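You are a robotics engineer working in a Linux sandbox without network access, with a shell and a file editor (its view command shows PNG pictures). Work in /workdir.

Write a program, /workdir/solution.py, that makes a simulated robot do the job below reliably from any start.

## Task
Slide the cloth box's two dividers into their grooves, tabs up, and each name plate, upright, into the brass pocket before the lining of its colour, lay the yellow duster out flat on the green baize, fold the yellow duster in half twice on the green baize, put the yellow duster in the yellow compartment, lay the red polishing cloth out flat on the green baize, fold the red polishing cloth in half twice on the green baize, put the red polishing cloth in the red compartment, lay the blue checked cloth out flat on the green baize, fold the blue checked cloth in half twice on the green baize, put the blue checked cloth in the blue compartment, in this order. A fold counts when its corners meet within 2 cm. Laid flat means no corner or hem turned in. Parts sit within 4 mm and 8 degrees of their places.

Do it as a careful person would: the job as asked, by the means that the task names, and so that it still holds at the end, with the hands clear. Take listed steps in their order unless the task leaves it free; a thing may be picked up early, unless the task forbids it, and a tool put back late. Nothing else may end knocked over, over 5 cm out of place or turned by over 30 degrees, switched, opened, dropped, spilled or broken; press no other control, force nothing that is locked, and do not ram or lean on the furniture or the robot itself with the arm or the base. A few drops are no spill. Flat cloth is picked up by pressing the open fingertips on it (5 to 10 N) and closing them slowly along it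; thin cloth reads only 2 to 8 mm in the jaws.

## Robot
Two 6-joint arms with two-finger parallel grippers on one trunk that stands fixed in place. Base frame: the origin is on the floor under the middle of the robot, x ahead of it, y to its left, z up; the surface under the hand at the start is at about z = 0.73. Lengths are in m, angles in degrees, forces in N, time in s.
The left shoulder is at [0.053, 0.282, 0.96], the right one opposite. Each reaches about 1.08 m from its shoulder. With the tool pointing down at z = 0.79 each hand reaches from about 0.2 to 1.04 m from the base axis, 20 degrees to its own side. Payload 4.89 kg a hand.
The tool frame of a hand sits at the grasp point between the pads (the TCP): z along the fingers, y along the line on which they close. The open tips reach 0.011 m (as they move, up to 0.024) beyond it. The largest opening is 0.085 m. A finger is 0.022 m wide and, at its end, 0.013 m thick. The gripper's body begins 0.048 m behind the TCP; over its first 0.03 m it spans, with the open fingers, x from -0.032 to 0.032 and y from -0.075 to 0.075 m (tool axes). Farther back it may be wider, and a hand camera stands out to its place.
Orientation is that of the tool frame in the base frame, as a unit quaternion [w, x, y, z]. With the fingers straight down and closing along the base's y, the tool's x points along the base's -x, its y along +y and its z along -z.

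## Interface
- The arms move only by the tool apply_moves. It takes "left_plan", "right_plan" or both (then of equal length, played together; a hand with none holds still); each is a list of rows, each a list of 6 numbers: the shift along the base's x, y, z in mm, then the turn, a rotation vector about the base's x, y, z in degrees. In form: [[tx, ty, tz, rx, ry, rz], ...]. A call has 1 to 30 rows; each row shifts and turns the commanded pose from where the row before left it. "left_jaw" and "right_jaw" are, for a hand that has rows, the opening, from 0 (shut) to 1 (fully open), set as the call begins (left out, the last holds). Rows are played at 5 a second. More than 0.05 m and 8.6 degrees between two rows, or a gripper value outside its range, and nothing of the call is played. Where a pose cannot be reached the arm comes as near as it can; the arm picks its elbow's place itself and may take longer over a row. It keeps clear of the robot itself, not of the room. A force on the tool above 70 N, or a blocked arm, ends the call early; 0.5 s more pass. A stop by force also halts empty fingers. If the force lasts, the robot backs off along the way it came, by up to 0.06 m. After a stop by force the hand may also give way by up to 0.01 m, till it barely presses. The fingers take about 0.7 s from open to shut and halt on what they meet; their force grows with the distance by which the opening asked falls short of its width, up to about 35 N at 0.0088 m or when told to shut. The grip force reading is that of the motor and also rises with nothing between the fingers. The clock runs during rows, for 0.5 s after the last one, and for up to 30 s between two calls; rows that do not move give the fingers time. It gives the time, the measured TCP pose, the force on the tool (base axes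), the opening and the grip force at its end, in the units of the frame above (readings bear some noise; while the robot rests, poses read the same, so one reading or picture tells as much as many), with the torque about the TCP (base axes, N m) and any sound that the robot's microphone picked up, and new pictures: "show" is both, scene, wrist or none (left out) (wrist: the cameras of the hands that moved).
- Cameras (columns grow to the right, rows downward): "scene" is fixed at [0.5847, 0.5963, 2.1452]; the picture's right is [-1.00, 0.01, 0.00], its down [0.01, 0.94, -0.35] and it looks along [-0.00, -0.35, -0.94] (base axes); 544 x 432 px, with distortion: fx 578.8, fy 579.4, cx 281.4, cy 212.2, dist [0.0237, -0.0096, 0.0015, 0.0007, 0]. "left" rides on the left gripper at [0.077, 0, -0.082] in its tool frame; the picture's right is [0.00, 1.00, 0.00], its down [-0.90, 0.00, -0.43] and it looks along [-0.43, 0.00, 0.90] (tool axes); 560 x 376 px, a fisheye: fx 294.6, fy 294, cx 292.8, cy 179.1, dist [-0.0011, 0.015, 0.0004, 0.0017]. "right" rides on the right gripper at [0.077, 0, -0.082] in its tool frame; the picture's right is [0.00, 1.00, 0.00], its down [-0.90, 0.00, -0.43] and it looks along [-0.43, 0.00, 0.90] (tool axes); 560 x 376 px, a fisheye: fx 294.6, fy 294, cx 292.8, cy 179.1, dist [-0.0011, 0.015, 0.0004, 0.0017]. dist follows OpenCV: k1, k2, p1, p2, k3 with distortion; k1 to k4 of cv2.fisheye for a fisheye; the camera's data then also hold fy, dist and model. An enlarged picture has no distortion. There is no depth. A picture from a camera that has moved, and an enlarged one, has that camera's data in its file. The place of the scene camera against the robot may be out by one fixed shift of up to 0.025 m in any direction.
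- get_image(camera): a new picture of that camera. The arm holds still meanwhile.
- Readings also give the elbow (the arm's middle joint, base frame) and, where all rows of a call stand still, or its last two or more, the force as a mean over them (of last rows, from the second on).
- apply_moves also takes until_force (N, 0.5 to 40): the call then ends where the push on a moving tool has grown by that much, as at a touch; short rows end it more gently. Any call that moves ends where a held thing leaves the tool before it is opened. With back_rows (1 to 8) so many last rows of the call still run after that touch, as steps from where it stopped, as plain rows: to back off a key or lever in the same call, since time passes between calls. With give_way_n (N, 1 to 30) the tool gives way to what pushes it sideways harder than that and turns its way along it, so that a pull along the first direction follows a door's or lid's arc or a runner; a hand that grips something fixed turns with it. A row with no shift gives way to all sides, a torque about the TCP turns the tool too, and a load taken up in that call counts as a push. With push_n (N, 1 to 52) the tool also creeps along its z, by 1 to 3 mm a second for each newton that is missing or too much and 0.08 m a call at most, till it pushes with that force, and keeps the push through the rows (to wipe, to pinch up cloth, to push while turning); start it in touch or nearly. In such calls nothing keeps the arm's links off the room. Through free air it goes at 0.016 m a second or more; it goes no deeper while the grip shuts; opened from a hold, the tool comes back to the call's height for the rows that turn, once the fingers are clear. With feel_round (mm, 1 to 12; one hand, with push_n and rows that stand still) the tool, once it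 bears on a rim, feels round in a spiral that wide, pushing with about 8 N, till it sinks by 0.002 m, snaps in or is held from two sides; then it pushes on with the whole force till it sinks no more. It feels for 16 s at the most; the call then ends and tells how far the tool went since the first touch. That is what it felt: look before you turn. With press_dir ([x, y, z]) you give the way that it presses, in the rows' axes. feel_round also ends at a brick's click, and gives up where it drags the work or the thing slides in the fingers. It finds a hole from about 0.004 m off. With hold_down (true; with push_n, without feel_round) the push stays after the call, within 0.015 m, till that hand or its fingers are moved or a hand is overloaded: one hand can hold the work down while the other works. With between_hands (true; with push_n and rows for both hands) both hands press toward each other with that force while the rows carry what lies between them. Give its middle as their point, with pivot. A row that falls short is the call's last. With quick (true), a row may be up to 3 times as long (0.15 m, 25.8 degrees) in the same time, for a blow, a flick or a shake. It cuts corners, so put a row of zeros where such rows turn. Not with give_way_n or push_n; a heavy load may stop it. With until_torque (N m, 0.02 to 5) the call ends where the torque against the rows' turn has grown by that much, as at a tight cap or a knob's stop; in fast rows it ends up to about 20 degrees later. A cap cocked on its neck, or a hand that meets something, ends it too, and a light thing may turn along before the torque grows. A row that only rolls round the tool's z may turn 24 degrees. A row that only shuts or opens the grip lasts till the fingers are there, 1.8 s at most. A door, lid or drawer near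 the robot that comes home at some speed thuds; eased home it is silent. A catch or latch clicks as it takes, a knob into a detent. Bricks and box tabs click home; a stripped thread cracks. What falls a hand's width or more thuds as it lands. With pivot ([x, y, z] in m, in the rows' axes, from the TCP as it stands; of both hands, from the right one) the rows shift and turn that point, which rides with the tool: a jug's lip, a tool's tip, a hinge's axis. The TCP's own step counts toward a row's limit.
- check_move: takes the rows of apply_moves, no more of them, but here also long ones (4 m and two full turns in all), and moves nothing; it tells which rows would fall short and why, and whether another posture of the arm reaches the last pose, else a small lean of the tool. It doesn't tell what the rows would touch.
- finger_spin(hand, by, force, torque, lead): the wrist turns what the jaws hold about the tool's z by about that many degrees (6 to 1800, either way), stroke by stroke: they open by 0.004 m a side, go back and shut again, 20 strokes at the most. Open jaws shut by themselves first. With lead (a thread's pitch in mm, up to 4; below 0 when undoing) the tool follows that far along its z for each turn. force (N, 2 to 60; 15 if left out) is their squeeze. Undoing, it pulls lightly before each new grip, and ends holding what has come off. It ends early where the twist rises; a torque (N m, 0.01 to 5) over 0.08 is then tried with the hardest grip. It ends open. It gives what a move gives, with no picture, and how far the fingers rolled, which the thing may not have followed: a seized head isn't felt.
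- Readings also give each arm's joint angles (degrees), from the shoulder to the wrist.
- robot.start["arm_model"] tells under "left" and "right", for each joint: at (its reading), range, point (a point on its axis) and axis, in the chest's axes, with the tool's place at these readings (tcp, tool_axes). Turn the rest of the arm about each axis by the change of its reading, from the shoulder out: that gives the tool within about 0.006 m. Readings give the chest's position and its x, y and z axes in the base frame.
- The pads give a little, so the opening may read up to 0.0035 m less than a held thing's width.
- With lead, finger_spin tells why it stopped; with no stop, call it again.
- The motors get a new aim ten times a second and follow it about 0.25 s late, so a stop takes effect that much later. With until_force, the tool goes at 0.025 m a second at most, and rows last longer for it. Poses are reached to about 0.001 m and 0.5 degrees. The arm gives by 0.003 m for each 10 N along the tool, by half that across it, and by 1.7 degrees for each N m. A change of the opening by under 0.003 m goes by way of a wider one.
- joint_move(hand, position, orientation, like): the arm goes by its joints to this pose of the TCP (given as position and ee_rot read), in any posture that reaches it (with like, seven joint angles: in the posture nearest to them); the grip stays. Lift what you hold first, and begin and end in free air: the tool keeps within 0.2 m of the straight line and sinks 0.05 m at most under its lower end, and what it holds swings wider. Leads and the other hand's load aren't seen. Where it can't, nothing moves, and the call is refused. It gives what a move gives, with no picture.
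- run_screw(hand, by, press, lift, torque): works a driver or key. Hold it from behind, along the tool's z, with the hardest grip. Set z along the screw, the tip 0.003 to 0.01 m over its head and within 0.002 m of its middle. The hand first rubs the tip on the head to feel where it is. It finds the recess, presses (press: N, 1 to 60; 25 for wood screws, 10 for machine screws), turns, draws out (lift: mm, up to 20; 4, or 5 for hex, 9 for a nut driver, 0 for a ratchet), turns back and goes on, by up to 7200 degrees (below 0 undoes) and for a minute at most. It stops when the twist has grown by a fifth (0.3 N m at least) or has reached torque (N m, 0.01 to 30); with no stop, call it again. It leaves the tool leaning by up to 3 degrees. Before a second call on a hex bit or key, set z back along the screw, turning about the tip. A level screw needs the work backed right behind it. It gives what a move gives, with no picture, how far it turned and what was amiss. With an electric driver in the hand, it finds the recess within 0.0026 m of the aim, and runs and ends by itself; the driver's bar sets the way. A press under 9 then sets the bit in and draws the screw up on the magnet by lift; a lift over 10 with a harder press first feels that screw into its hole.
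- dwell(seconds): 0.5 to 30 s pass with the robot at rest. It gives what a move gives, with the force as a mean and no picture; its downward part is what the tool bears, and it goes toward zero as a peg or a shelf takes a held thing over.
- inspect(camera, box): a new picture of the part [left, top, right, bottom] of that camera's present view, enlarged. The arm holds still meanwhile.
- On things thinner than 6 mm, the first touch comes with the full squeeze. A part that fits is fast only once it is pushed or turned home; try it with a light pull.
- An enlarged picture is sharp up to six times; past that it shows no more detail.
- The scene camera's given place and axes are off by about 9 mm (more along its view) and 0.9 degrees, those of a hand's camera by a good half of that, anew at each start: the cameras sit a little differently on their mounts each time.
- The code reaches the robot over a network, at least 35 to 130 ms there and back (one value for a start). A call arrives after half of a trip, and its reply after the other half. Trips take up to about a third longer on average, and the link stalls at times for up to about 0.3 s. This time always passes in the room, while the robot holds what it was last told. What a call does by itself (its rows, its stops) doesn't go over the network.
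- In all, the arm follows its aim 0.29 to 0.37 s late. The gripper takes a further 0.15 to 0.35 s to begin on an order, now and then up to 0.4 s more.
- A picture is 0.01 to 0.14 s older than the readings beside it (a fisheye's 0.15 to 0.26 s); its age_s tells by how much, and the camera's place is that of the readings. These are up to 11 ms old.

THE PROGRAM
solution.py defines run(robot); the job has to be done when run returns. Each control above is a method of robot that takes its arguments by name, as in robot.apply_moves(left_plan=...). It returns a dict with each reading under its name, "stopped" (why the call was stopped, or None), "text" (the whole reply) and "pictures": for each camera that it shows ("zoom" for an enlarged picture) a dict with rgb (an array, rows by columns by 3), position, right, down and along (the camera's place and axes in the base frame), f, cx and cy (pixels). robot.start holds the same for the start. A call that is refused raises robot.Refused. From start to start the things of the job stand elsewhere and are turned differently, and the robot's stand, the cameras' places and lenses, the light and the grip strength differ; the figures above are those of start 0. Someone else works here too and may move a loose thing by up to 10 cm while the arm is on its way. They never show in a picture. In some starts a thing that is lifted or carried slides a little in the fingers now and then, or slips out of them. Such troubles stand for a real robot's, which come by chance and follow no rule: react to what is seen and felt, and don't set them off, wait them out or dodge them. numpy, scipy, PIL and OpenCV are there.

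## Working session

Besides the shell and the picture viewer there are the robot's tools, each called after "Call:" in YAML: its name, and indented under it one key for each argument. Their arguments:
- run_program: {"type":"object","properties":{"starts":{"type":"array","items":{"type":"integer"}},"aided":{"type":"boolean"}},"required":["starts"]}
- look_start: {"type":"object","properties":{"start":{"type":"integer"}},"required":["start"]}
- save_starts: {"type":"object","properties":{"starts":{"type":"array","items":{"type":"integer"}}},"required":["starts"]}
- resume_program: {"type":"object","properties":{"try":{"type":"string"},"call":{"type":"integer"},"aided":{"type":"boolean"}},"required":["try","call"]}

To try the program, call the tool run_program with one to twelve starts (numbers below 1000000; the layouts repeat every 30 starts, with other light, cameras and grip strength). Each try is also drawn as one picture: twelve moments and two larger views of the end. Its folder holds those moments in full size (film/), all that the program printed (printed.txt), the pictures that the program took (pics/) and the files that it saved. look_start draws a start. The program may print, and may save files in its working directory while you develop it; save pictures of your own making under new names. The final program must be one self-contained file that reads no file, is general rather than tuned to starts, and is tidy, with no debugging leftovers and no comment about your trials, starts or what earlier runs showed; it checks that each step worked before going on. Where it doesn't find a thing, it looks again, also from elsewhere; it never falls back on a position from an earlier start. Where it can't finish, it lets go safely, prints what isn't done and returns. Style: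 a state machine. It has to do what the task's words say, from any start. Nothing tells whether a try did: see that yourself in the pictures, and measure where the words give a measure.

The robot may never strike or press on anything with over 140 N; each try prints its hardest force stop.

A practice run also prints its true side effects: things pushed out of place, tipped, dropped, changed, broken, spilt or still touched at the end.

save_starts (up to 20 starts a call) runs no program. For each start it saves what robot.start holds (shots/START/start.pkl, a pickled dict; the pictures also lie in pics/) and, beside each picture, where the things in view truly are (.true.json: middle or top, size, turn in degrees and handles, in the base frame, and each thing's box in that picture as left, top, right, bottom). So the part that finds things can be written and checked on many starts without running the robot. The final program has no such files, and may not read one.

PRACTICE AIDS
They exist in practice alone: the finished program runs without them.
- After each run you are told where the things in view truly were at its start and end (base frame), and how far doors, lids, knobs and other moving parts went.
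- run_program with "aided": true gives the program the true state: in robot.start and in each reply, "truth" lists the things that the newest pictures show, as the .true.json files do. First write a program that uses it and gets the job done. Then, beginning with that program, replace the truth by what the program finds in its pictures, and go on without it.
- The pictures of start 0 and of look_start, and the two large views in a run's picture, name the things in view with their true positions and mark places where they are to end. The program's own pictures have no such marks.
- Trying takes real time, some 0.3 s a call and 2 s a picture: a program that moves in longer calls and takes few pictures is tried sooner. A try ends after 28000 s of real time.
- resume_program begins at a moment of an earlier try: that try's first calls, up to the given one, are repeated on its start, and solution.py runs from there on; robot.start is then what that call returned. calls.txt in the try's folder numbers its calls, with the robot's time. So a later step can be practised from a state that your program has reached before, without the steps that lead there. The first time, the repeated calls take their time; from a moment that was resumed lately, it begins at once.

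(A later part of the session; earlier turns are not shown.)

```bash
cd /workdir; cat src/a_geometry.py src/b_robot.py
```

```text
from collections import namedtuple
from itertools import combinations, product, takewhile

import cv2
import numpy as np
from scipy.optimize import least_squares
from scipy.spatial.transform import Rotation

HANDS = ("left", "right")
OTHER = {"left": "right", "right": "left"}
SIDE = {"left": 1.0, "right": -1.0}
UP = np.array([0.0, 0.0, 1.0])
GAMMA = 2.2


class Trouble(Exception):
    """A step did not work and cannot go on as planned."""


# ---------------------------------------------------------------- geometry

def unit(v):
    v = np.asarray(v, float)
    return v / max(np.linalg.norm(v), 1e-12)


def at(xy, z):
    return np.array([xy[0], xy[1], z], float)


def heading(v):
    return float(np.degrees(np.arctan2(v[1], v[0])))


def toward(degrees):
    return np.array([np.cos(np.radians(degrees)), np.sin(np.radians(degrees))])


def wrap(degrees, period=360.0):
    return (degrees + period / 2) % period - period / 2


def across(v):
    return np.array([-v[1], v[0]])


def turn(vector_degrees):
    return Rotation.from_rotvec(np.asarray(vector_degrees, float), degrees=True).as_matrix()


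def turn_between(a, b):
    """The rotation vector, in degrees about the base axes, that takes a to b."""
    return Rotation.from_matrix(b @ a.T).as_rotvec(degrees=True)


def pointing(yaw=0.0, lean=0.0, azimuth=0.0):
    """Tool axes: fingers down, turned by yaw, then leaned so that they point toward azimuth."""
    axis = -across(toward(azimuth))
    return turn(at(axis, 0) * lean) @ turn(UP * yaw) @ np.diag([-1.0, 1.0, -1.0])


class Pose:
    """A rigid placement: axes as the columns of r, origin p."""

    def __init__(self, p, r=None):
        self.p = np.array(p, float)
        self.r = np.eye(3) if r is None else np.array(r, float)

    @staticmethod
    def flat(x, y, z, yaw):
        return Pose([x, y, z], turn(UP * yaw))

    def __call__(self, points):
        return np.asarray(points, float) @ self.r.T + self.p

    def __mul__(self, other):
        return Pose(self(other.p), self.r @ other.r)

    def inverse(self):
        return Pose(-self.r.T @ self.p, self.r.T)

    def shifted(self, by):
        return Pose(self.p + np.asarray(by, float), self.r)

    def nudged(self, six):
        """Shifted (mm) and turned (degrees) along and about its own axes."""
        return self * Pose(np.asarray(six[:3]) / 1000, turn(six[3:]))

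    @property
    def yaw(self):
        return heading(self.r[:, 0])


def rectangle(half_x, half_y, z=0.0, middle=(0.0, 0.0)):
    """Corners, counter-clockwise."""
    return np.array([[middle[0] + a * half_x, middle[1] + b * half_y, z]
                     for a, b in ((1, 1), (-1, 1), (-1, -1), (1, -1))])


def sides(corners):
    return [(corners[k], corners[(k + 1) % len(corners)]) for k in range(len(corners))]


# ---------------------------------------------------------------- pictures

def sample(image, pixels):
    """Bilinear samples of an image at an array of (column, row) positions."""
    shape = pixels.shape[:-1]
    flat = np.ascontiguousarray(pixels, np.float32).reshape(-1, 2)
    count = len(flat)
    flat = np.vstack([flat, np.zeros((-count % 1024, 2), np.float32)]).reshape(-1, 1024, 2)
    out = cv2.remap(image, flat, None, cv2.INTER_LINEAR, borderMode=cv2.BORDER_CONSTANT)
    return out.reshape((-1,) + image.shape[2:])[:count].reshape(shape + image.shape[2:])


class View:
    """A picture with its camera.

    mount is the correction of the camera's given place; grip is the pose and the opening
    of the hand that carries it.
    """

    def __init__(self, camera, picture, mount=np.zeros(6), grip=None):
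        self.camera, self.grip = camera, grip
        self.rgb = picture["rgb"].astype(np.float32)
        self.size = np.array(self.rgb.shape[1::-1])
        axes = np.column_stack([picture["right"], picture["down"], picture["along"]])
        self.given = Pose(picture["position"], Rotation.from_matrix(axes).as_matrix())
        self.focal = np.array([picture["f"], picture.get("fy", picture["f"])])
        self.centre = np.array([picture["cx"], picture["cy"]]) - 0.5
        self.model = picture.get("model")
        self.dist = picture.get("dist")
        self.pose = self.given.nudged(mount)

    def project(self, points, pose=None):
        c = (pose or self.pose).inverse()(points)
        if self.model == "fisheye":
            r = np.maximum(np.hypot(c[..., 0], c[..., 1]), 1e-9)
            angle = np.arctan2(r, c[..., 2])
            xy = c[..., :2] * (self._bent(np.minimum(angle, 1.5)) / r)[..., None]
        else:
            xy = c[..., :2] / np.maximum(c[..., 2:], 1e-3)
            if self.model:
                xy = self._distorted(np.clip(xy, -1.5, 1.5))
        return xy * self.focal + self.centre

    def _bent(self, angle):
        return angle * (1 + sum(k * angle ** (2 * n + 2) for n, k in enumerate(self.dist)))

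    def _distorted(self, xy):
        k1, k2, p1, p2, k3 = self.dist
        x, y = xy[..., 0], xy[..., 1]
        s = x * x + y * y
        g = 1 + s * (k1 + s * (k2 + s * k3))
        return np.stack([x * g + 2 * p1 * x * y + p2 * (s + 2 * x * x),
                         y * g + p1 * (s + 2 * y * y) + 2 * p2 * x * y], -1)

    def rays(self, pixels):
        seen = (np.asarray(pixels, float) - self.centre) / self.focal
        if self.model == "fisheye":
            r = np.maximum(np.linalg.norm(seen, axis=-1, keepdims=True), 1e-9)
            angle = r.copy()
            for _ in range(6):
                angle -= (self._bent(angle) - r) * angle / self._bent(angle)
            d = np.concatenate([seen / r * np.sin(angle), np.cos(angle)], -1)
        else:
            xy = seen.copy()
            for _ in range(6 if self.model else 0):
                xy -= self._distorted(xy) - seen
            d = np.concatenate([xy, np.ones_like(xy[..., :1])], -1)
            d /= np.linalg.norm(d, axis=-1, keepdims=True)
        return d @ self.pose.r.T

    def on_level(self, pixels, z):
        """Where the pixels' rays meet the level plane at z."""
        d = self.rays(pixels)
        return self.pose.p + d * ((z - self.pose.p[2]) / np.minimum(d[..., 2:], -1e-6))

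    def shows(self, pixels, margin=1.0):
        return np.all((pixels >= margin) & (pixels <= self.size - 1 - margin), axis=-1)

    def sees(self, points):
        """Which points are in the picture and not behind the hand's own fingers."""
        shown = self.shows(self.project(points), 2)
        if self.grip is None:
            return shown
        pose, opening = self.grip
        eye = pose.inverse()(self.pose.p)
        way = pose.inverse()(points) - eye
        front, back = (eye + way * (x - eye[0]) / np.minimum(way[..., :1], -1e-6) for x in (0.02, -0.014))
        between_pads = np.abs(back[..., 1]) < opening / 2 - 0.005
        beside = np.abs(front[..., 1]) > opening / 2 + np.where(front[..., 2] > -0.008, 0.02, 0.036)
        return shown & ((between_pads | beside) & (front[..., 2] > -0.03) | (front[..., 2] > tip_reach(opening) - 0.002))

    def colours(self, points):
        """The colours seen at points of the room; black where they are out of the picture."""
        pixels = self.project(points)
        return sample(self.rgb, pixels) * self.shows(pixels)[..., None]


class Plan:
    """A grid of square cells on a level plane; rows run along x and columns along y."""

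    def __init__(self, low, high, z, cell):
        self.low, self.cell = np.array(low, float), cell
        self.shape = tuple(np.round((np.array(high) - self.low) / cell).astype(int))
        rows, columns = np.indices(self.shape)
        self.points = np.dstack([self.low[0] + rows * cell, self.low[1] + columns * cell,
                                 np.full(self.shape, float(z))])

    def place(self, pixels):
        return self.low + np.asarray(pixels, float)[..., ::-1] * self.cell

    def pixel(self, points):
        return ((np.asarray(points, float)[..., :2] - self.low) / self.cell)[..., ::-1]

    def region(self, polygon):
        mask = np.zeros(self.shape, np.uint8)
        cv2.fillPoly(mask, [np.round(self.pixel(polygon) * 16).astype(np.int32)], 1, shift=4)
        return mask > 0


def hue_saturation_value(rgb):
    hsv = cv2.cvtColor(np.ascontiguousarray(rgb, np.float32).reshape(-1, 1, 3) / 255, cv2.COLOR_RGB2HSV)
    return [hsv[..., k].reshape(rgb.shape[:-1]) for k in range(3)]


# Middle of the hue, its spread, and the least saturation.
HUES = {"green": (138, 38, 0.26), "yellow": (45, 13, 0.60), "red": (358, 11, 0.52),
        "blue": (218, 24, 0.20), "oak": (32, 10, 0.36)}


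def coloured(rgb, colour):
    """Which of the samples have the named colour; "pale" is the table top or a label."""
    hue, saturation, value = hue_saturation_value(rgb)
    if colour == "pale":
        return (saturation < 0.36) & (value > 0.27)
    middle, spread, least = HUES[colour]
    return (np.abs(wrap(hue - middle)) < spread) & (saturation > least) & (value > 0.08)


def biggest_patch(mask):
    count, labels, stats, _ = cv2.connectedComponentsWithStats(mask.astype(np.uint8))
    if count < 2:
        return np.zeros(mask.shape, bool)
    return labels == 1 + np.argmax(stats[1:, cv2.CC_STAT_AREA])


def morph(mask, how, size):
    disc = cv2.getStructuringElement(cv2.MORPH_ELLIPSE, (size, size))
    return cv2.morphologyEx(mask.astype(np.uint8), how, disc) > 0


def trace_edge(view, a, b, reach, test, spacing=4.0):
    """Find the edge that is expected from a to b, at most reach pixels to either side.

    test(colours on the left, colours on the right) tells where a step is of the right
    kind, left and right as seen in the picture when going from a to b. Gives the shares
    along the edge at which it was found, the pixels, and the picture's normals there.
    """
    coarse = view.project(a + np.linspace(0, 1, 9)[:, None] * (b - a))
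    count = int(np.clip(np.linalg.norm(np.diff(coarse, axis=0), axis=1).sum() / spacing, 3, 80))
    share = (np.arange(count) + 0.5) / count
    points = a + share[:, None] * (b - a)
    pixels = view.project(points)
    along = view.project(points + 1e-3 * (b - a)) - pixels
    along /= np.maximum(np.linalg.norm(along, axis=1, keepdims=True), 1e-9)
    normal = np.column_stack([-along[:, 1], along[:, 0]])
    offsets = np.arange(-np.ceil(reach) - 3.5, np.ceil(reach) + 3.6, 0.5)
    lines = pixels[:, None] + offsets[:, None] * normal[:, None]
    profile = sum(sample(view.rgb, lines + k * along[:, None]) for k in (-1.0, 0.0, 1.0)) / 3
    inner = np.arange(7, len(offsets) - 7)
    before, after = profile[:, inner - 6], profile[:, inner + 6]
    step = np.linalg.norm(profile[:, inner + 2] - profile[:, inner - 2], axis=-1)
    visible = view.shows(lines[:, inner - 7], 2) & view.shows(lines[:, inner + 7], 2)
    best = np.argmax(step * (test(before, after) & visible), axis=1)
    k = np.arange(count)
    good = (test(before, after) & visible)[k, best] & (step[k, best] > 10)
    left, right = before[k, best] ** GAMMA, after[k, best] ** GAMMA
    window = profile[k[:, None], inner[best][:, None] + np.arange(-5, 6)] ** GAMMA
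    blend = np.einsum("nkc,nc->nk", window - left[:, None], right - left)
    blend /= np.maximum(np.sum((right - left) ** 2, axis=1), 1.0)[:, None]
    where = offsets[inner[best]] + 0.5 * (5.5 - np.clip(blend, 0, 1).sum(axis=1))
    return share[good], (pixels + where[:, None] * normal)[good], normal[good]


def fit_edges(views, edges, start, sigma, reaches, cameras=None):
    """Fit a model's numbers so that its edges lie on those in the pictures.

    edges(numbers) lists (a, b, test); sigma is how far each number may stray from start;
    reaches are the search widths of the passes, in metres; cameras(numbers, view), if
    given, is the pose of a view's camera. Gives the numbers and, for each edge, the
    number of pixels that agree with them.
    """
    start, sigma = np.array(start, float), np.array(sigma, float)
    numbers = start.copy()
    support = np.zeros(len(edges(numbers)))
    for reach in reaches:
        found = []
        for view in views:
            if cameras:
                view.pose = cameras(numbers, view)
            parts = []
            for index, (a, b, test) in enumerate(edges(numbers)):
                width = reach * view.focal[0] / np.linalg.norm((a + b) / 2 - view.pose.p)
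                share, pixels, normal = trace_edge(view, a, b, max(width, 1.5), test)
                parts.append(np.column_stack([np.full(len(share), index), share, pixels, normal]))
            found.append(np.vstack(parts))

        def misses(scaled):
            trial = start + scaled * sigma
            ends = np.array([edge[:2] for edge in edges(trial)])
            out = []
            for view, rows in zip(views, found):
                a, b = ends[rows[:, 0].astype(int)].transpose(1, 0, 2)
                seen = view.project(a + rows[:, 1:2] * (b - a), cameras(trial, view) if cameras else None)
                out.append(np.sum((seen - rows[:, 2:4]) * rows[:, 4:6], axis=1))
            return np.concatenate(out + [0.4 * scaled])

        scaled = least_squares(misses, (numbers - start) / sigma, loss="soft_l1", f_scale=0.4, max_nfev=25).x
        scaled = least_squares(misses, scaled, loss="cauchy", f_scale=0.6, max_nfev=15).x
        numbers = start + scaled * sigma
        indices = np.vstack(found)[:, 0].astype(int)
        support = np.bincount(indices, np.abs(misses(scaled)[:len(indices)]) < 1.0, len(support))
        fit_edges.last = (found, misses(scaled)[:len(indices)])  #DBG
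    if cameras:
        for view in views:
            view.pose = cameras(numbers, view)
    return numbers, support


def between(left, right):
    """An edge test for two named colours."""
    return lambda a, b: coloured(a, left) & coloured(b, right)
# ---------------------------------------------------------------- the arms

WIDEST = 0.085
CAMERA = np.array([0.077, 0.0, -0.082])
HAND_BALLS = np.array([[0, 0.03, 0.005, 0.02], [0, -0.03, 0.005, 0.02], [0, 0.04, -0.04, 0.027],
                       [0, -0.04, -0.04, 0.027], [0, 0.03, -0.075, 0.036], [0, -0.03, -0.075, 0.036],
                       [0.082, 0, -0.092, 0.028], [-0.045, 0, -0.11, 0.024], [0, 0, -0.115, 0.045],
                       [0, 0, -0.16, 0.046], [0, 0, -0.2, 0.05], [0, 0, -0.26, 0.05]])


def tip_reach(opening):
    """How far the fingertips stand beyond the TCP at this opening."""
    return np.sqrt(0.057 ** 2 - (opening / 2 - 0.005) ** 2) - 0.0325


def hand_points(opening):
    """Points on the outside of the fingers, the gripper's body and the camera, in the tool's frame."""
    tip, half = tip_reach(opening), opening / 2
    profile = np.array([[half, tip], [half + 0.013, tip], [half + 0.015, tip - 0.033],
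                        [half + 0.036, tip - 0.052], [0.066 + 0.1 * opening, -0.075]])
    line = np.vstack([np.linspace(a, b, n, endpoint=False) for a, b, n in zip(profile, profile[1:], (2, 4, 3, 6))])
    fingers = [(x * (1 + 12 * (tip - z)), side * y, z) for x in (-0.011, 0, 0.011) for side in (-1, 1) for y, z in line]
    palm = product((-0.036, 0, 0.036), (-0.024, -0.008, 0.008, 0.024), (-0.049,))
    camera = product((0.055, 0.07, 0.085, 0.104), (-0.024, -0.008, 0.008, 0.024), (-0.07,))
    return np.array([*fingers, *palm, *camera])


def tips_at(point, r, opening):
    """The pose that has the middle of the fingertips over point, and their lowest edge at its height."""
    lowest = 0.011 * abs(r[2, 0]) + (opening / 2 + 0.013) * abs(r[2, 1])
    return Pose(np.asarray(point) - tip_reach(opening) * r[:, 2] + lowest * UP, r)


def swing_and_twist(r):
    """Split tool axes into a lean (rotation vector, degrees) and a yaw before it."""
    axis = np.cross(-UP, r[:, 2])
    lean = unit(axis) * np.degrees(np.arctan2(np.linalg.norm(axis), -r[2, 2]))
    return lean, heading(-(turn(-lean) @ r)[:, 0])


class Arm:
    """What one arm can reach, worked out from the robot's own model of it."""

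    def __init__(self, model, chest):
        points = np.array(model["point"]) + chest
        pitch = np.array(model["axis"][1])
        tcp = np.array(model["tcp"]) + chest

        def in_plane(v):
            return np.linalg.norm(v - pitch * (v @ pitch))

        self.base = points[0]
        self.offset = (points[5] - points[0]) @ pitch
        self.upper, self.fore = in_plane(points[3] - points[1]), in_plane(points[4] - points[3])
        self.crank = in_plane(points[6] - points[5] - np.array(model["axis"][6])
                              * ((points[6] - points[5]) @ model["axis"][6]))
        self.hand_length = abs((tcp - points[5]) @ model["axis"][6])

    def wrist(self, pose):
        return pose.p - self.hand_length * pose.r[:, 2]

    def heading(self, pose):
        out = (self.wrist(pose) - self.base)[:2]
        return heading(out) - np.degrees(np.arcsin(np.clip(self.offset / np.linalg.norm(out), -1, 1)))

    def links(self, pose):
        """The axis of the arm's bending joints, that of the wrist's middle one, and the forearm's end."""
        pitch = at(across(toward(self.heading(pose))), 0)
        crank = unit(np.cross(pose.r[:, 2], pitch))
        return pitch, crank, self.wrist(pose) - self.crank * crank - self.offset * pitch

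    def slack(self, pose):
        """Room left before a joint's end, in metres; below zero the pose is out of reach."""
        pitch, crank, end = self.links(pose)
        length = np.linalg.norm(end - self.base)
        roll = np.degrees(np.arccos(np.clip(-pose.r[:, 0] @ crank, -1, 1)))
        return min(self.upper + self.fore - 0.012 - length, length - 0.17, (168 - roll) / 500,
                   (0.9 - abs(pose.r[:, 2] @ pitch)) / 4)

    def balls(self, pose):
        """Balls (x, y, z, radius) that fill the hand and the forearm."""
        pitch, crank, end = self.links(pose)
        length = np.linalg.norm(end - self.base)
        along = (end - self.base) / length
        run = (length ** 2 + self.upper ** 2 - self.fore ** 2) / (2 * length)
        elbow = self.base + run * along + np.sqrt(max(self.upper ** 2 - run ** 2, 0)) * np.cross(along, pitch)
        joints = [self.wrist(pose), end + self.offset * pitch, end, elbow]
        chain = np.vstack([np.linspace(a, b, n) for a, b, n in zip(joints, joints[1:], (4, 5, 11))])
        return np.vstack([np.column_stack([pose(HAND_BALLS[:, :3]), HAND_BALLS[:, 3]]),
                          np.column_stack([chain, np.full(len(chain), 0.055)])])

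    def yaw(self, pose):
        """The tool's yaw, counted so that equal steps of it do not cross the wrist's stop."""
        ahead = self.heading(pose)
        return ahead + wrap(swing_and_twist(pose.r)[1] - ahead)

    def between(self, a, b, share):
        lean = (1 - share) * swing_and_twist(a.r)[0] + share * swing_and_twist(b.r)[0]
        yaw = (1 - share) * self.yaw(a) + share * self.yaw(b)
        return Pose(a.p + share * (b.p - a.p), turn(lean) @ pointing(yaw))


class Body:
    """The robot: moves by poses, and takes pictures with corrected cameras."""

    def __init__(self, robot):
        self.robot = robot
        self.readings = robot.start
        chest = np.array(robot.start["chest position"])
        self.arms = {hand: Arm(robot.start["arm_model"][hand], chest) for hand in HANDS}
        self.mounts = {camera: np.zeros(6) for camera in HANDS + ("scene",)}
        self.obstacles = {}

    def pose(self, hand):
        w, x, y, z = self.readings[hand + "_ee_rot"]
        return Pose(self.readings[hand + "_position"], Rotation.from_quat([x, y, z, w]).as_matrix())

    def opening(self, hand):
        return self.readings[hand + "_opening"]

    def force(self, hand):
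        return np.array(self.readings.get(hand + "_mean force", self.readings[hand + "_contact_force"]))

    def reaches(self, hand, pose):
        return self.arms[hand].slack(pose) > 0

    def clearance(self, poses):
        """The gap between the two arms at these poses."""
        a, b = (self.arms[hand].balls(poses[hand]) for hand in HANDS)
        return np.min(np.linalg.norm(a[:, None, :3] - b[:, :3], axis=2) - a[:, None, 3] - b[:, 3])

    def room(self, pose, opening, without=()):
        """The gap between a hand at this pose and the nearest obstacle; these are lists of (pose, half size)."""
        points, gap = pose(hand_points(opening)), np.inf
        for name, blocks in self.obstacles.items():
            for place, half in blocks if name not in without else ():
                out = np.abs((points - place.p) @ place.r) - half
                gap = min(gap, np.min(np.linalg.norm(np.maximum(out, 0), axis=1) + np.minimum(out.max(axis=1), 0)))
        return gap

    def outward(self, hand, point):
        return heading(np.asarray(point)[:2] - self.arms[hand].base[:2])

    def play(self, rows, jaws=None, **options):
        """Play rows for one hand or both; tells whether they ran to their end."""
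        count = max(len(r) for r in rows.values())
        rows = {hand: list(r) + [np.zeros(6)] * (count - len(r)) for hand, r in rows.items()}
        orders = {hand + "_jaw": float(np.clip(width / WIDEST, 0, 1)) for hand, width in (jaws or {}).items()}
        for first in range(0, count, 30):
            plans = {hand + "_plan": [[float(v) for v in row] for row in r[first:first + 30]]
                     for hand, r in rows.items()}
            self.readings = self.robot.apply_moves(**plans, **orders, **options)
            orders = {}
            dbg_call(self, plans, jaws, options)  #DBG
            if self.readings["stopped"]:
                return False
        return True

    def rows_along(self, paths, step, degrees):
        """Rows that lead each hand through its poses, the hands keeping step with each other."""
        rows = {hand: [] for hand in paths}
        last = {hand: self.pose(hand) for hand in paths}
        for goals in zip(*paths.values()):
            goals = dict(zip(paths, goals))
            count = 1
            for hand, goal in goals.items():
                marks = [self.arms[hand].between(last[hand], goal, s) for s in np.linspace(0, 1, 9)]
                angle = 8 * max(np.linalg.norm(turn_between(a.r, b.r)) for a, b in zip(marks, marks[1:]))
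                count = max(count, np.linalg.norm(goal.p - last[hand].p) / step, angle / degrees)
            count = int(np.ceil(count))
            for hand, goal in goals.items():
                marks = [self.arms[hand].between(last[hand], goal, s) for s in np.linspace(0, 1, count + 1)]
                rows[hand] += [np.r_[(b.p - a.p) * 1000, turn_between(a.r, b.r)] for a, b in zip(marks, marks[1:])]
            last = goals
        return rows

    def follow(self, paths, step=0.045, degrees=8.0, jaws=None, rest=0, **options):
        """Lead hands through lists of poses; tells whether no stop came in between."""
        rows = self.rows_along(paths, step, degrees)
        for hand in rows:
            rows[hand] += [np.zeros(6)] * rest
        return self.play(rows, jaws, **options)

    def travel(self, paths, **how):
        """Follow paths through free air, and make sure that the hands arrive."""
        done = self.follow(paths, **how)
        for hand, path in paths.items():
            here = self.pose(hand)
            miss = np.linalg.norm(here.p - path[-1].p), np.linalg.norm(turn_between(here.r, path[-1].r))
            if not done or miss[0] > 0.015 or miss[1] > 5:
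                raise Trouble(f"the {hand} hand did not get where it was sent")

    def hurry(self, paths, **how):
        """Travel briskly, for empty hands well above the table."""
        self.travel(paths, step=0.08, degrees=17.0, quick=True, **how)

    def settle(self, goals):
        """Take out what is left between the hands and their goals."""
        for _ in range(2):
            if all(np.linalg.norm(self.pose(hand).p - goal.p) < 0.0005 and
                   np.linalg.norm(turn_between(self.pose(hand).r, goal.r)) < 0.25 for hand, goal in goals.items()):
                break
            self.follow({hand: [goal] for hand, goal in goals.items()})

    def shift(self, shifts, step=0.045, jaws=None, **options):
        """Shift hands from their commanded places."""
        count = max(1, int(np.ceil(max(np.linalg.norm(s) for s in shifts.values()) / step)))
        return self.play({hand: [np.r_[np.asarray(s) * 1000 / count, 0, 0, 0]] * count
                          for hand, s in shifts.items()}, jaws, **options)

    def stay(self, hands, rows=1, jaw=None, **options):
        jaws = None if jaw is None else {hand: jaw for hand in hands}
        return self.play({hand: [np.zeros(6)] * rows for hand in hands}, jaws, **options)

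    def press(self, hands):
        """Bear down with the fingertips on what lies just under them."""
        for _ in range(6):
            if all(self.force(hand)[2] > 3 for hand in hands):
                break
            self.stay(hands, 2, push_n=7)

    def pinch(self, hands):
        """Press the open fingertips down on cloth, and close them along it."""
        self.press(hands)
        self.stay(hands, 2, jaw=0, push_n=7)

    def sweep(self, ways, first, last):
        """Pressing down, go from one opening to another with one finger at rest; ways point to the other finger."""
        count = int(np.ceil(abs(last - first) / 0.012))
        for opening in np.linspace(first, last, count + 1)[1:]:
            rows = {hand: [np.r_[way * 500 * (last - first) / count, 0, 0, 0, 0], np.zeros(6)] for hand, way in ways.items()}
            self.play(rows, {hand: opening for hand in ways}, push_n=7)

    def holds_cloth(self, hand):
        return self.opening(hand) > 0.0006

    def look(self, camera, box=None):
        if box is None:
            reply = self.robot.get_image(camera=camera)
            _S["truth"] = reply.get("truth")  #DBG
            picture = reply["pictures"][camera]
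        else:
            picture = self.robot.inspect(camera=camera, box=[int(v) for v in box])["pictures"]["zoom"]
        grip = (self.pose(camera), self.opening(camera)) if camera in HANDS else None
        dbg_view(camera, picture, self.mounts[camera], grip)  #DBG
        return View(camera, picture, self.mounts[camera], grip)

    def viewpoint(self, hand, target, distance, yaw=0.0, off_axis=15.0, lean=0.0, azimuth=None):
        """A pose from which the hand's camera sees target, off_axis degrees from the fingers' way."""
        sight = turn([0, -off_axis, 0]) @ UP
        away = self.outward(hand, target)
        for more in range(0, 61, 3):
            r = pointing(yaw, lean, yaw if azimuth is None else azimuth)
            r = turn(at(-across(toward(away)), 0) * more) @ r
            pose = Pose(np.asarray(target) - r @ (distance * sight + CAMERA), r)
            if self.reaches(hand, pose):
                return pose
        raise Trouble(f"the {hand} hand cannot get a view of that place")

    def stance(self, hand, point, yaw=0.0, lean=0.0, azimuth=0.0):
        """A pose with the TCP at point, leaned away from the shoulder no more than it takes."""
        away = at(-across(toward(self.outward(hand, point))), 0)
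        for more in range(0, 76, 3):
            pose = Pose(point, turn(away * more) @ pointing(yaw, lean, azimuth))
            if self.reaches(hand, pose):
                return pose
        raise Trouble(f"the {hand} hand cannot reach that place")
```

```bash
cd /workdir; cat src/c_table.py src/e_outline.py src/f_pair.py
```

```text
# ---------------------------------------------------------------- the table

BAIZE_HALF = (0.1525, 0.175)
TABLE_HALF_WIDTH = 0.52
TABLE_DEPTH = 0.54
NOMINAL_LEVEL = 0.73


def green_middle(views):
    """The middle of the baize as these views show it, or None."""
    plan = Plan((0.1, -1.0), (1.2, 1.0), NOMINAL_LEVEL, 0.004)
    green = sum(coloured(view.colours(plan.points), "green") for view in views) > 0
    rows, columns = np.nonzero(biggest_patch(morph(green, cv2.MORPH_OPEN, 5)))
    if len(rows) * plan.cell ** 2 < 0.04:
        return None
    low = plan.place([np.percentile(columns, 0.5), np.percentile(rows, 0.5)])
    high = plan.place([np.percentile(columns, 99.5), np.percentile(rows, 99.5)])
    if np.any(np.abs(high - low - 2 * np.array(BAIZE_HALF)) > 0.06):
        return None
    return (low + high) / 2


def calibrate(views, middle, level, level_sigma):
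    """Fit the baize's place and the hand cameras' mounts to the baize's edges."""
    def edges(n):
        return [(a, b, between("green", "pale")) for a, b in sides(Pose.flat(*n[:4])(rectangle(*BAIZE_HALF)))]

    def cameras(n, view):
        return view.given.nudged(n[4:10] if view.camera == "left" else n[10:16])

    n, support = fit_edges(views, edges, [*middle[:2], level, 0] + [0] * 12,
                           [0.03, 0.03, level_sigma, 3] + [4, 4, 4, 0.5, 0.5, 0.5] * 2,
                           [0.03, 0.01, 0.003, 0.001], cameras)
    dbg("calibration", n, support)  #DBG
    if np.sort(support)[1] < 60:
        raise Trouble("too little of the baize's edge was seen")
    return Pose.flat(*n[:4]), {"left": n[4:10], "right": n[10:16]}


class Table:
    """Where the baize and the table are, and the places where idle hands wait."""

    def __init__(self, body):
        self.body = body
        self.middle = self.level = self.near = None

    def at(self, x, y, height=0.0):
        """A point given from the middle of the baize."""
        return np.array([self.middle[0] + x, self.middle[1] + y, self.level + height])

    def waiting_pose(self, hand):
        spot = self.at(-0.04, 0.36 * SIDE[hand], 0.25)
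        spot[:2] = self.body.arms[hand].base[:2] + unit(spot[:2] - self.body.arms[hand].base[:2]) * np.clip(
            np.linalg.norm(spot[:2] - self.body.arms[hand].base[:2]), 0.4, 0.75)
        return self.body.stance(hand, spot)

    def send(self, goals, jaws=None, rest=0):
        """Bring empty hands to these poses over the top of things; None sends a hand to wait."""
        body = self.body
        goals = {hand: goal or self.waiting_pose(hand) for hand, goal in goals.items()}
        paths = {}
        for hand, goal in goals.items():
            here = body.pose(hand)
            paths[hand] = [self.raised(hand, here), self.raised(hand, goal), goal]
        keep = [k for k in range(2) if any(
            np.linalg.norm(path[k].p - (path[2] if k else body.pose(hand)).p) > 0.005 for hand, path in paths.items())]
        body.hurry({hand: [path[k] for k in keep + [2]] for hand, path in paths.items()}, jaws=jaws, rest=rest)

    def raised(self, hand, pose):
        return Pose(at(pose.p, max(pose.p[2], self.level + 0.125)), pose.r)

    def find_baize(self):
        body = self.body
        views = [View(camera, picture) for camera, picture in body.robot.start["pictures"].items()]
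        middle = green_middle(views)
        for sideways in (0.12, 0.12, -0.2):
            if middle is not None:
                break
            body.shift({hand: [0, sideways * SIDE[hand], 0] for hand in HANDS})
            views += [body.look(camera) for camera in HANDS + ("scene",)]
            middle = green_middle(views[-3:])
            middle = green_middle(views) if middle is None else middle
        if middle is None:
            raise Trouble("the green baize was not found")
        self.middle, self.level = middle, NOMINAL_LEVEL

    def survey(self):
        """Find the baize, calibrate both hand cameras on it, and feel the table's height."""
        body = self.body
        self.find_baize()
        views = []
        for hand in HANDS:
            goals = {OTHER[hand]: None}
            for yaw, distance, lean in ((70, 0.30, 0), (0, 0.27, 14), (-70, 0.30, 0), (0, 0.37, 0)):
                goals[hand] = body.viewpoint(hand, self.at(0, 0), distance, yaw * SIDE[hand], 17, lean)
                if len(goals) == 2:
                    self.send({OTHER[hand]: None})
                self.send({hand: goals[hand]}, rest=2)
                views.append(body.look(hand))
                goals = {}
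        baize, _ = calibrate(views, self.middle, self.level, 0.02)
        self.middle, self.level = baize.p[:2], baize.p[2]
        hand = "right" if body.reaches("right", Pose(self.at(0, -0.1, 0.1), pointing())) else "left"
        self.level = self.feel_level(hand)
        baize, mounts = calibrate(views, self.middle, self.level, 1e-6)
        self.middle = baize.p[:2]
        body.mounts.update(mounts)
        self.near = self.find_near_edge(views)
        dbg("table", self.middle, self.level, self.near)  #DBG
        return views

    def feel_level(self, hand):
        body = self.body
        spot = Pose(self.at(0, 0.1 * SIDE[hand], 0.125), pointing())
        self.send({OTHER[hand]: None, hand: spot}, jaws={hand: 0.02})
        body.travel({hand: [Pose(at(spot.p, self.level + tip_reach(0.02) + 0.012), spot.r)]}, step=0.03)
        if body.shift({hand: -0.024 * UP}, step=0.003, until_force=3):
            raise Trouble("the table was not felt where it was seen")
        body.stay([hand], 3)
        level = body.pose(hand).p[2] - tip_reach(0.02)
        dbg("touch", level, body.force(hand))  #DBG
        body.shift({hand: 0.1 * UP}, jaws={hand: WIDEST})
        return level

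    def find_near_edge(self, views):
        def edges(n):
            return [(at((n[0], self.middle[1] + 0.17), self.level), at((n[0], self.middle[1] - 0.17), self.level),
                     lambda a, b: coloured(a, "pale") & (a.sum(-1) > 1.1 * b.sum(-1)))]

        guess = self.middle[0] - BAIZE_HALF[0] - 0.017
        n, _ = fit_edges(views, edges, [guess], [0.01], [0.008, 0.002])
        return n[0]

    def free(self, plan, views):
        """The cells of a plan that no obstacle stands on."""
        mask = np.ones(plan.shape, bool)
        for blocks in self.body.obstacles.values():
            for place, half in blocks:
                mask &= ~plan.region(place(rectangle(*half[:2] + 0.002)))
        return mask
# ---------------------------------------------------------------- a cloth's outline

Corner = namedtuple("Corner", "tip legs angle blunt")


class Outline:
    """The outline of the cloth of one colour on the table, counter-clockwise."""

    def __init__(self, views, colour, plan, allowed=None):
        seen = np.array([view.sees(plan.points) for view in views])
        colours = np.array([view.colours(plan.points) for view in views])
        cloth = np.array([morph(coloured(c, colour), cv2.MORPH_CLOSE, 7 if colour == "blue" else 3) for c in colours])
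        mask = np.all(cloth | ~seen, axis=0) & seen.any(axis=0)
        if allowed is not None:
            mask &= allowed
        self.plan = plan
        self.mask = biggest_patch(morph(mask, cv2.MORPH_OPEN, 3))
        self.picture = (colours * seen[..., None]).sum(0) / np.maximum(seen.sum(0), 1)[..., None]  #DBG
        contours, _ = cv2.findContours(self.mask.astype(np.uint8), cv2.RETR_EXTERNAL, cv2.CHAIN_APPROX_NONE)
        if not contours:
            raise Trouble(f"nothing {colour} was seen where it was looked for")
        self.points = plan.place(contours[0][:, 0])
        x, y = self.points.T
        area = np.sum(x * np.roll(y, -1) - y * np.roll(x, -1)) / 2
        self.points, self.area = self.points[::1 if area > 0 else -1], abs(area)
        self.mask = plan.region(self.points)
        rows, columns = np.nonzero(self.mask)
        self.middle = plan.place([columns.mean(), rows.mean()])
        unseen = ~seen.any(axis=0)
        unseen[[0, -1]] = unseen[:, [0, -1]] = True
        self.cut_off = np.sum(morph(unseen, cv2.MORPH_DILATE, 5) & self.mask) * plan.cell > 0.03
        self.corners = self.find_corners() if self.area > 0.002 else []

    def covers(self, points):
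        return sample(self.mask.astype(np.float32), self.plan.pixel(points)) > 0.5

    def gap(self, point):
        return np.linalg.norm(self.points - point, axis=1).min()

    def leg(self, index, sense):
        """The straight stretch that leaves the outline's point: a point of it, its way and its length."""
        run = np.roll(self.points, -index, axis=0)
        run = np.vstack([run[:1], run[:0:-1]]) if sense < 0 else run
        first = int(0.008 / self.plan.cell)
        last = first + 4
        while last < len(run) // 2:
            chord = run[last] - run[first]
            if np.abs((run[first:last] - run[first]) @ across(unit(chord))).max() > 0.002 + 0.02 * np.linalg.norm(chord):
                break
            last += 2
        part = run[first:min(last - 3, first + int(0.07 / self.plan.cell))]
        way = np.linalg.svd(part - part.mean(0))[2][0]
        return part.mean(0), way * np.sign(way @ (run[last] - run[0])), np.linalg.norm(run[last - 2] - run[0])

    def find_corners(self):
        """The outline's convex bends, each with the two straight legs that meet in it."""
        arm = int(0.02 / self.plan.cell)
        before = self.points - np.roll(self.points, arm, axis=0)
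        after = np.roll(self.points, -arm, axis=0) - self.points
        bend = np.degrees(np.arctan2(before[:, 0] * after[:, 1] - before[:, 1] * after[:, 0], np.sum(before * after, 1)))
        corners = []
        while bend.max() > 40:
            index = int(np.argmax(bend))
            bend[np.arange(index - arm, index + arm + 1) % len(bend)] = 0
            (p, u, a), (q, v, b) = self.leg(index, 1), self.leg(index, -1)
            angle = np.degrees(np.arccos(np.clip(u @ v, -1, 1)))
            tip = p + u * ((q - p) @ across(v)) / (u @ across(v)) if 50 < angle < 130 else self.points[index]
            corners.append(Corner(tip, ((u, a), (v, b)), angle, self.gap(tip)))
        return corners

    def frame(self):
        """The corners of the smallest rectangle round it: near right, far right, far left, near left."""
        box = cv2.boxPoints(cv2.minAreaRect((self.points * 1000).astype(np.float32))).astype(float) / 1000
        return np.array(sorted(box, key=lambda p: heading(p - box.mean(0))))

    def corner_near(self, point, within=0.035):
        near = [corner for corner in self.corners if np.linalg.norm(corner.tip - point) < within]
        return min(near, key=lambda corner: np.linalg.norm(corner.tip - point), default=None)

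    def quadrilateral(self):
        """Its four outermost points, in the order of frame."""
        frame = self.frame()
        return np.array([self.points[np.argmax(self.points @ unit(p - frame.mean(0)))] for p in frame])

    def straying(self, polygon):
        """How far the outline gets from a polygon."""
        contour = (polygon * 1000).astype(np.float32)
        return max(abs(cv2.pointPolygonTest(contour, tuple(p), True)) for p in self.points[::3] * 1000) / 1000
# ---------------------------------------------------------------- both hands on a cloth

LEANS = sorted(product(range(-30, 50, 10), repeat=2), key=lambda leans: leans[0] ** 2 + leans[1] ** 2)
LOOSE = 0.018
PINCH = 0.044


class Stand(namedtuple("Stand", "x y height angle span tilt", defaults=[0.0])):
    """A place of the two hands side by side, their fingers closing across the line between them.

    x, y is the middle between the fingertips, height their height over the table, angle the
    heading from the right to the left, and tilt how far the fingers point to the pair's front.
    """

    @staticmethod
    def on(left, right, height=0.0):
        return Stand(*(left + right)[:2] / 2, height, 90 + wrap(heading(left - right) - 90),
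                     np.linalg.norm((left - right)[:2]))

    @property
    def middle(self):
        return np.array([self.x, self.y])

    @property
    def front(self):
        return toward(self.angle - 90)

    def point(self, hand):
        return self.middle + toward(self.angle) * SIDE[hand] * self.span / 2

    def moved(self, by=(0.0, 0.0), **changes):
        return self._replace(x=self.x + by[0], y=self.y + by[1], **changes)

    def toward(self, other, share):
        return Stand(*(np.array(self) + share * (np.array(other) - self)))


class Pair:
    """The two hands working together on the table."""

    def __init__(self, body, table):
        self.body, self.table = body, table
        self.leans = (0, 0)
        self.turns = {hand: 0 for hand in HANDS}

    def present(self):
        left, right = (self.body.pose(hand)([0, 0, tip_reach(0)]) for hand in HANDS)
        return Stand.on(left, right, (left[2] + right[2]) / 2 - self.table.level)

    def hand_at(self, hand, stand, lean, opening):
        """A hand's pose at a stand, leaning so far outward; off the table it tilts as need be."""
        inward = stand.angle - (180 if hand == "left" else 0)
        point = at(stand.point(hand), self.table.level + stand.height)
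        for more in (0,) if stand.height < 0.002 else (0, 12, -12, 24, -24, 36, -36):
            r = turn(at(-toward(stand.angle), 0) * (stand.tilt + more)) @ pointing(inward + self.turns[hand], lean, inward)
            pose = tips_at(point, r, opening)
            if self.body.reaches(hand, pose) and (stand.height > 0.1 or self.body.room(pose, opening) > 0.004):
                return pose
        return None

    def plan(self, stands, openings, leans=None, choices=LEANS):
        """The least leans with which both hands can take these stands, and their poses there; or None."""
        known = {}

        def path(hand, lean):
            if (hand, lean) not in known:
                poses = list(takewhile(bool, (self.hand_at(hand, s, lean, w) for s, w in zip(stands, openings))))
                known[hand, lean] = poses if len(poses) == len(stands) else None
            return known[hand, lean]

        for left, right in ([leans] if leans else []) + choices:
            if path("left", left) and path("right", right):
                paths = {"left": path("left", left), "right": path("right", right)}
                if all(self.body.clearance(dict(zip(HANDS, poses))) > 0.003 for poses in zip(*paths.values())):
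                    return (left, right), paths
        return None

    def route(self, stands, opening=0.0, start=None, leans=None):
        """The leans and paths that take the hands from start through these stands, or None."""
        marks = []
        for last, stand in zip([start or self.present(), *stands], stands):
            count = int(abs(stand.angle - last.angle) // 30) + 1
            marks += [last.toward(stand, (k + 1) / count) for k in range(count)]
        planned = self.plan(marks, [opening] * len(marks), leans)
        if planned:
            return planned
        paths = {hand: [] for hand in HANDS}
        for mark in marks:
            planned = self.plan([mark], [opening], leans if mark.height < 0.07 else None)
            if planned is None:
                return None
            for hand in HANDS:
                paths[hand] += planned[1][hand]
        return planned[0], paths

    def move(self, stands, opening=0.0, brisk=False, **how):
        """Go through stands, keeping the present leans where that can be done."""
        route = self.route(stands, opening, leans=self.leans)
        if route is None:
            raise Trouble("the two hands cannot go that way together")
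        self.leans, paths = route
        (self.body.hurry if brisk else self.body.travel)(paths, **how)

    def lookout(self):
        return Stand(*self.table.middle, 0.27, 90, 0.19)

    def to_lookout(self):
        """Bring the empty hands over the baize, each camera over its half."""
        here, there = self.present(), self.lookout()
        wide = {hand: WIDEST for hand in HANDS}
        self.leans, self.turns = None, {hand: 0 for hand in HANDS}
        if here.span < 0.4 and self.route([here.moved(height=max(here.height, 0.11)), there]):
            self.move([here.moved(height=max(here.height, 0.11)), there], brisk=True, jaws=wide, rest=2)
        else:
            self.table.send({hand: path[0] for hand, path in self.plan([there], [0])[1].items()}, jaws=wide, rest=2)

    def pinch(self, stand, opening=PINCH):
        """Pinch at a stand; tells whether both hands hold cloth."""
        self.move([stand.moved(height=0.09)], opening, brisk=True, jaws={hand: opening for hand in HANDS})
        self.move([stand.moved(height=0.02), stand.moved(height=0.0005)], opening, step=0.025)
        self.body.pinch(HANDS)
        return self.holding()

    def holding(self):
        return all(self.body.holds_cloth(hand) for hand in HANDS)

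    def stretch(self):
        """Draw the hands apart until the cloth is taut; gives the span at which it is barely so."""
        if self.body.shift({hand: [0, 0.1 * SIDE[hand], 0] for hand in HANDS}, step=0.005, until_force=2):
            raise Trouble("the cloth did not come taut between the hands")
        return self.present().span - 0.006

    def let_go(self, stand, way):
        """Ease the fingers open, and draw them off so that what they held falls that way."""
        self.body.stay(HANDS, 1, jaw=LOOSE)
        self.move([stand.moved(way * 0.03, height=stand.height + 0.025)], LOOSE, step=0.013)

    def iron(self, stand):
        """Pin the cloth with the rear fingers just behind a stand, and stroke the front ones out over its hem."""
        start = stand.moved(-0.014 * stand.front)
        self.move([start.moved(height=0.035)], jaws={hand: 0 for hand in HANDS}, rest=1)
        self.move([start.moved(height=0.0005)], step=0.015)
        self.body.press(HANDS)
        self.body.sweep({hand: stand.front for hand in HANDS}, 0, 0.034)
        self.body.shift({hand: 0.04 * UP for hand in HANDS})
```

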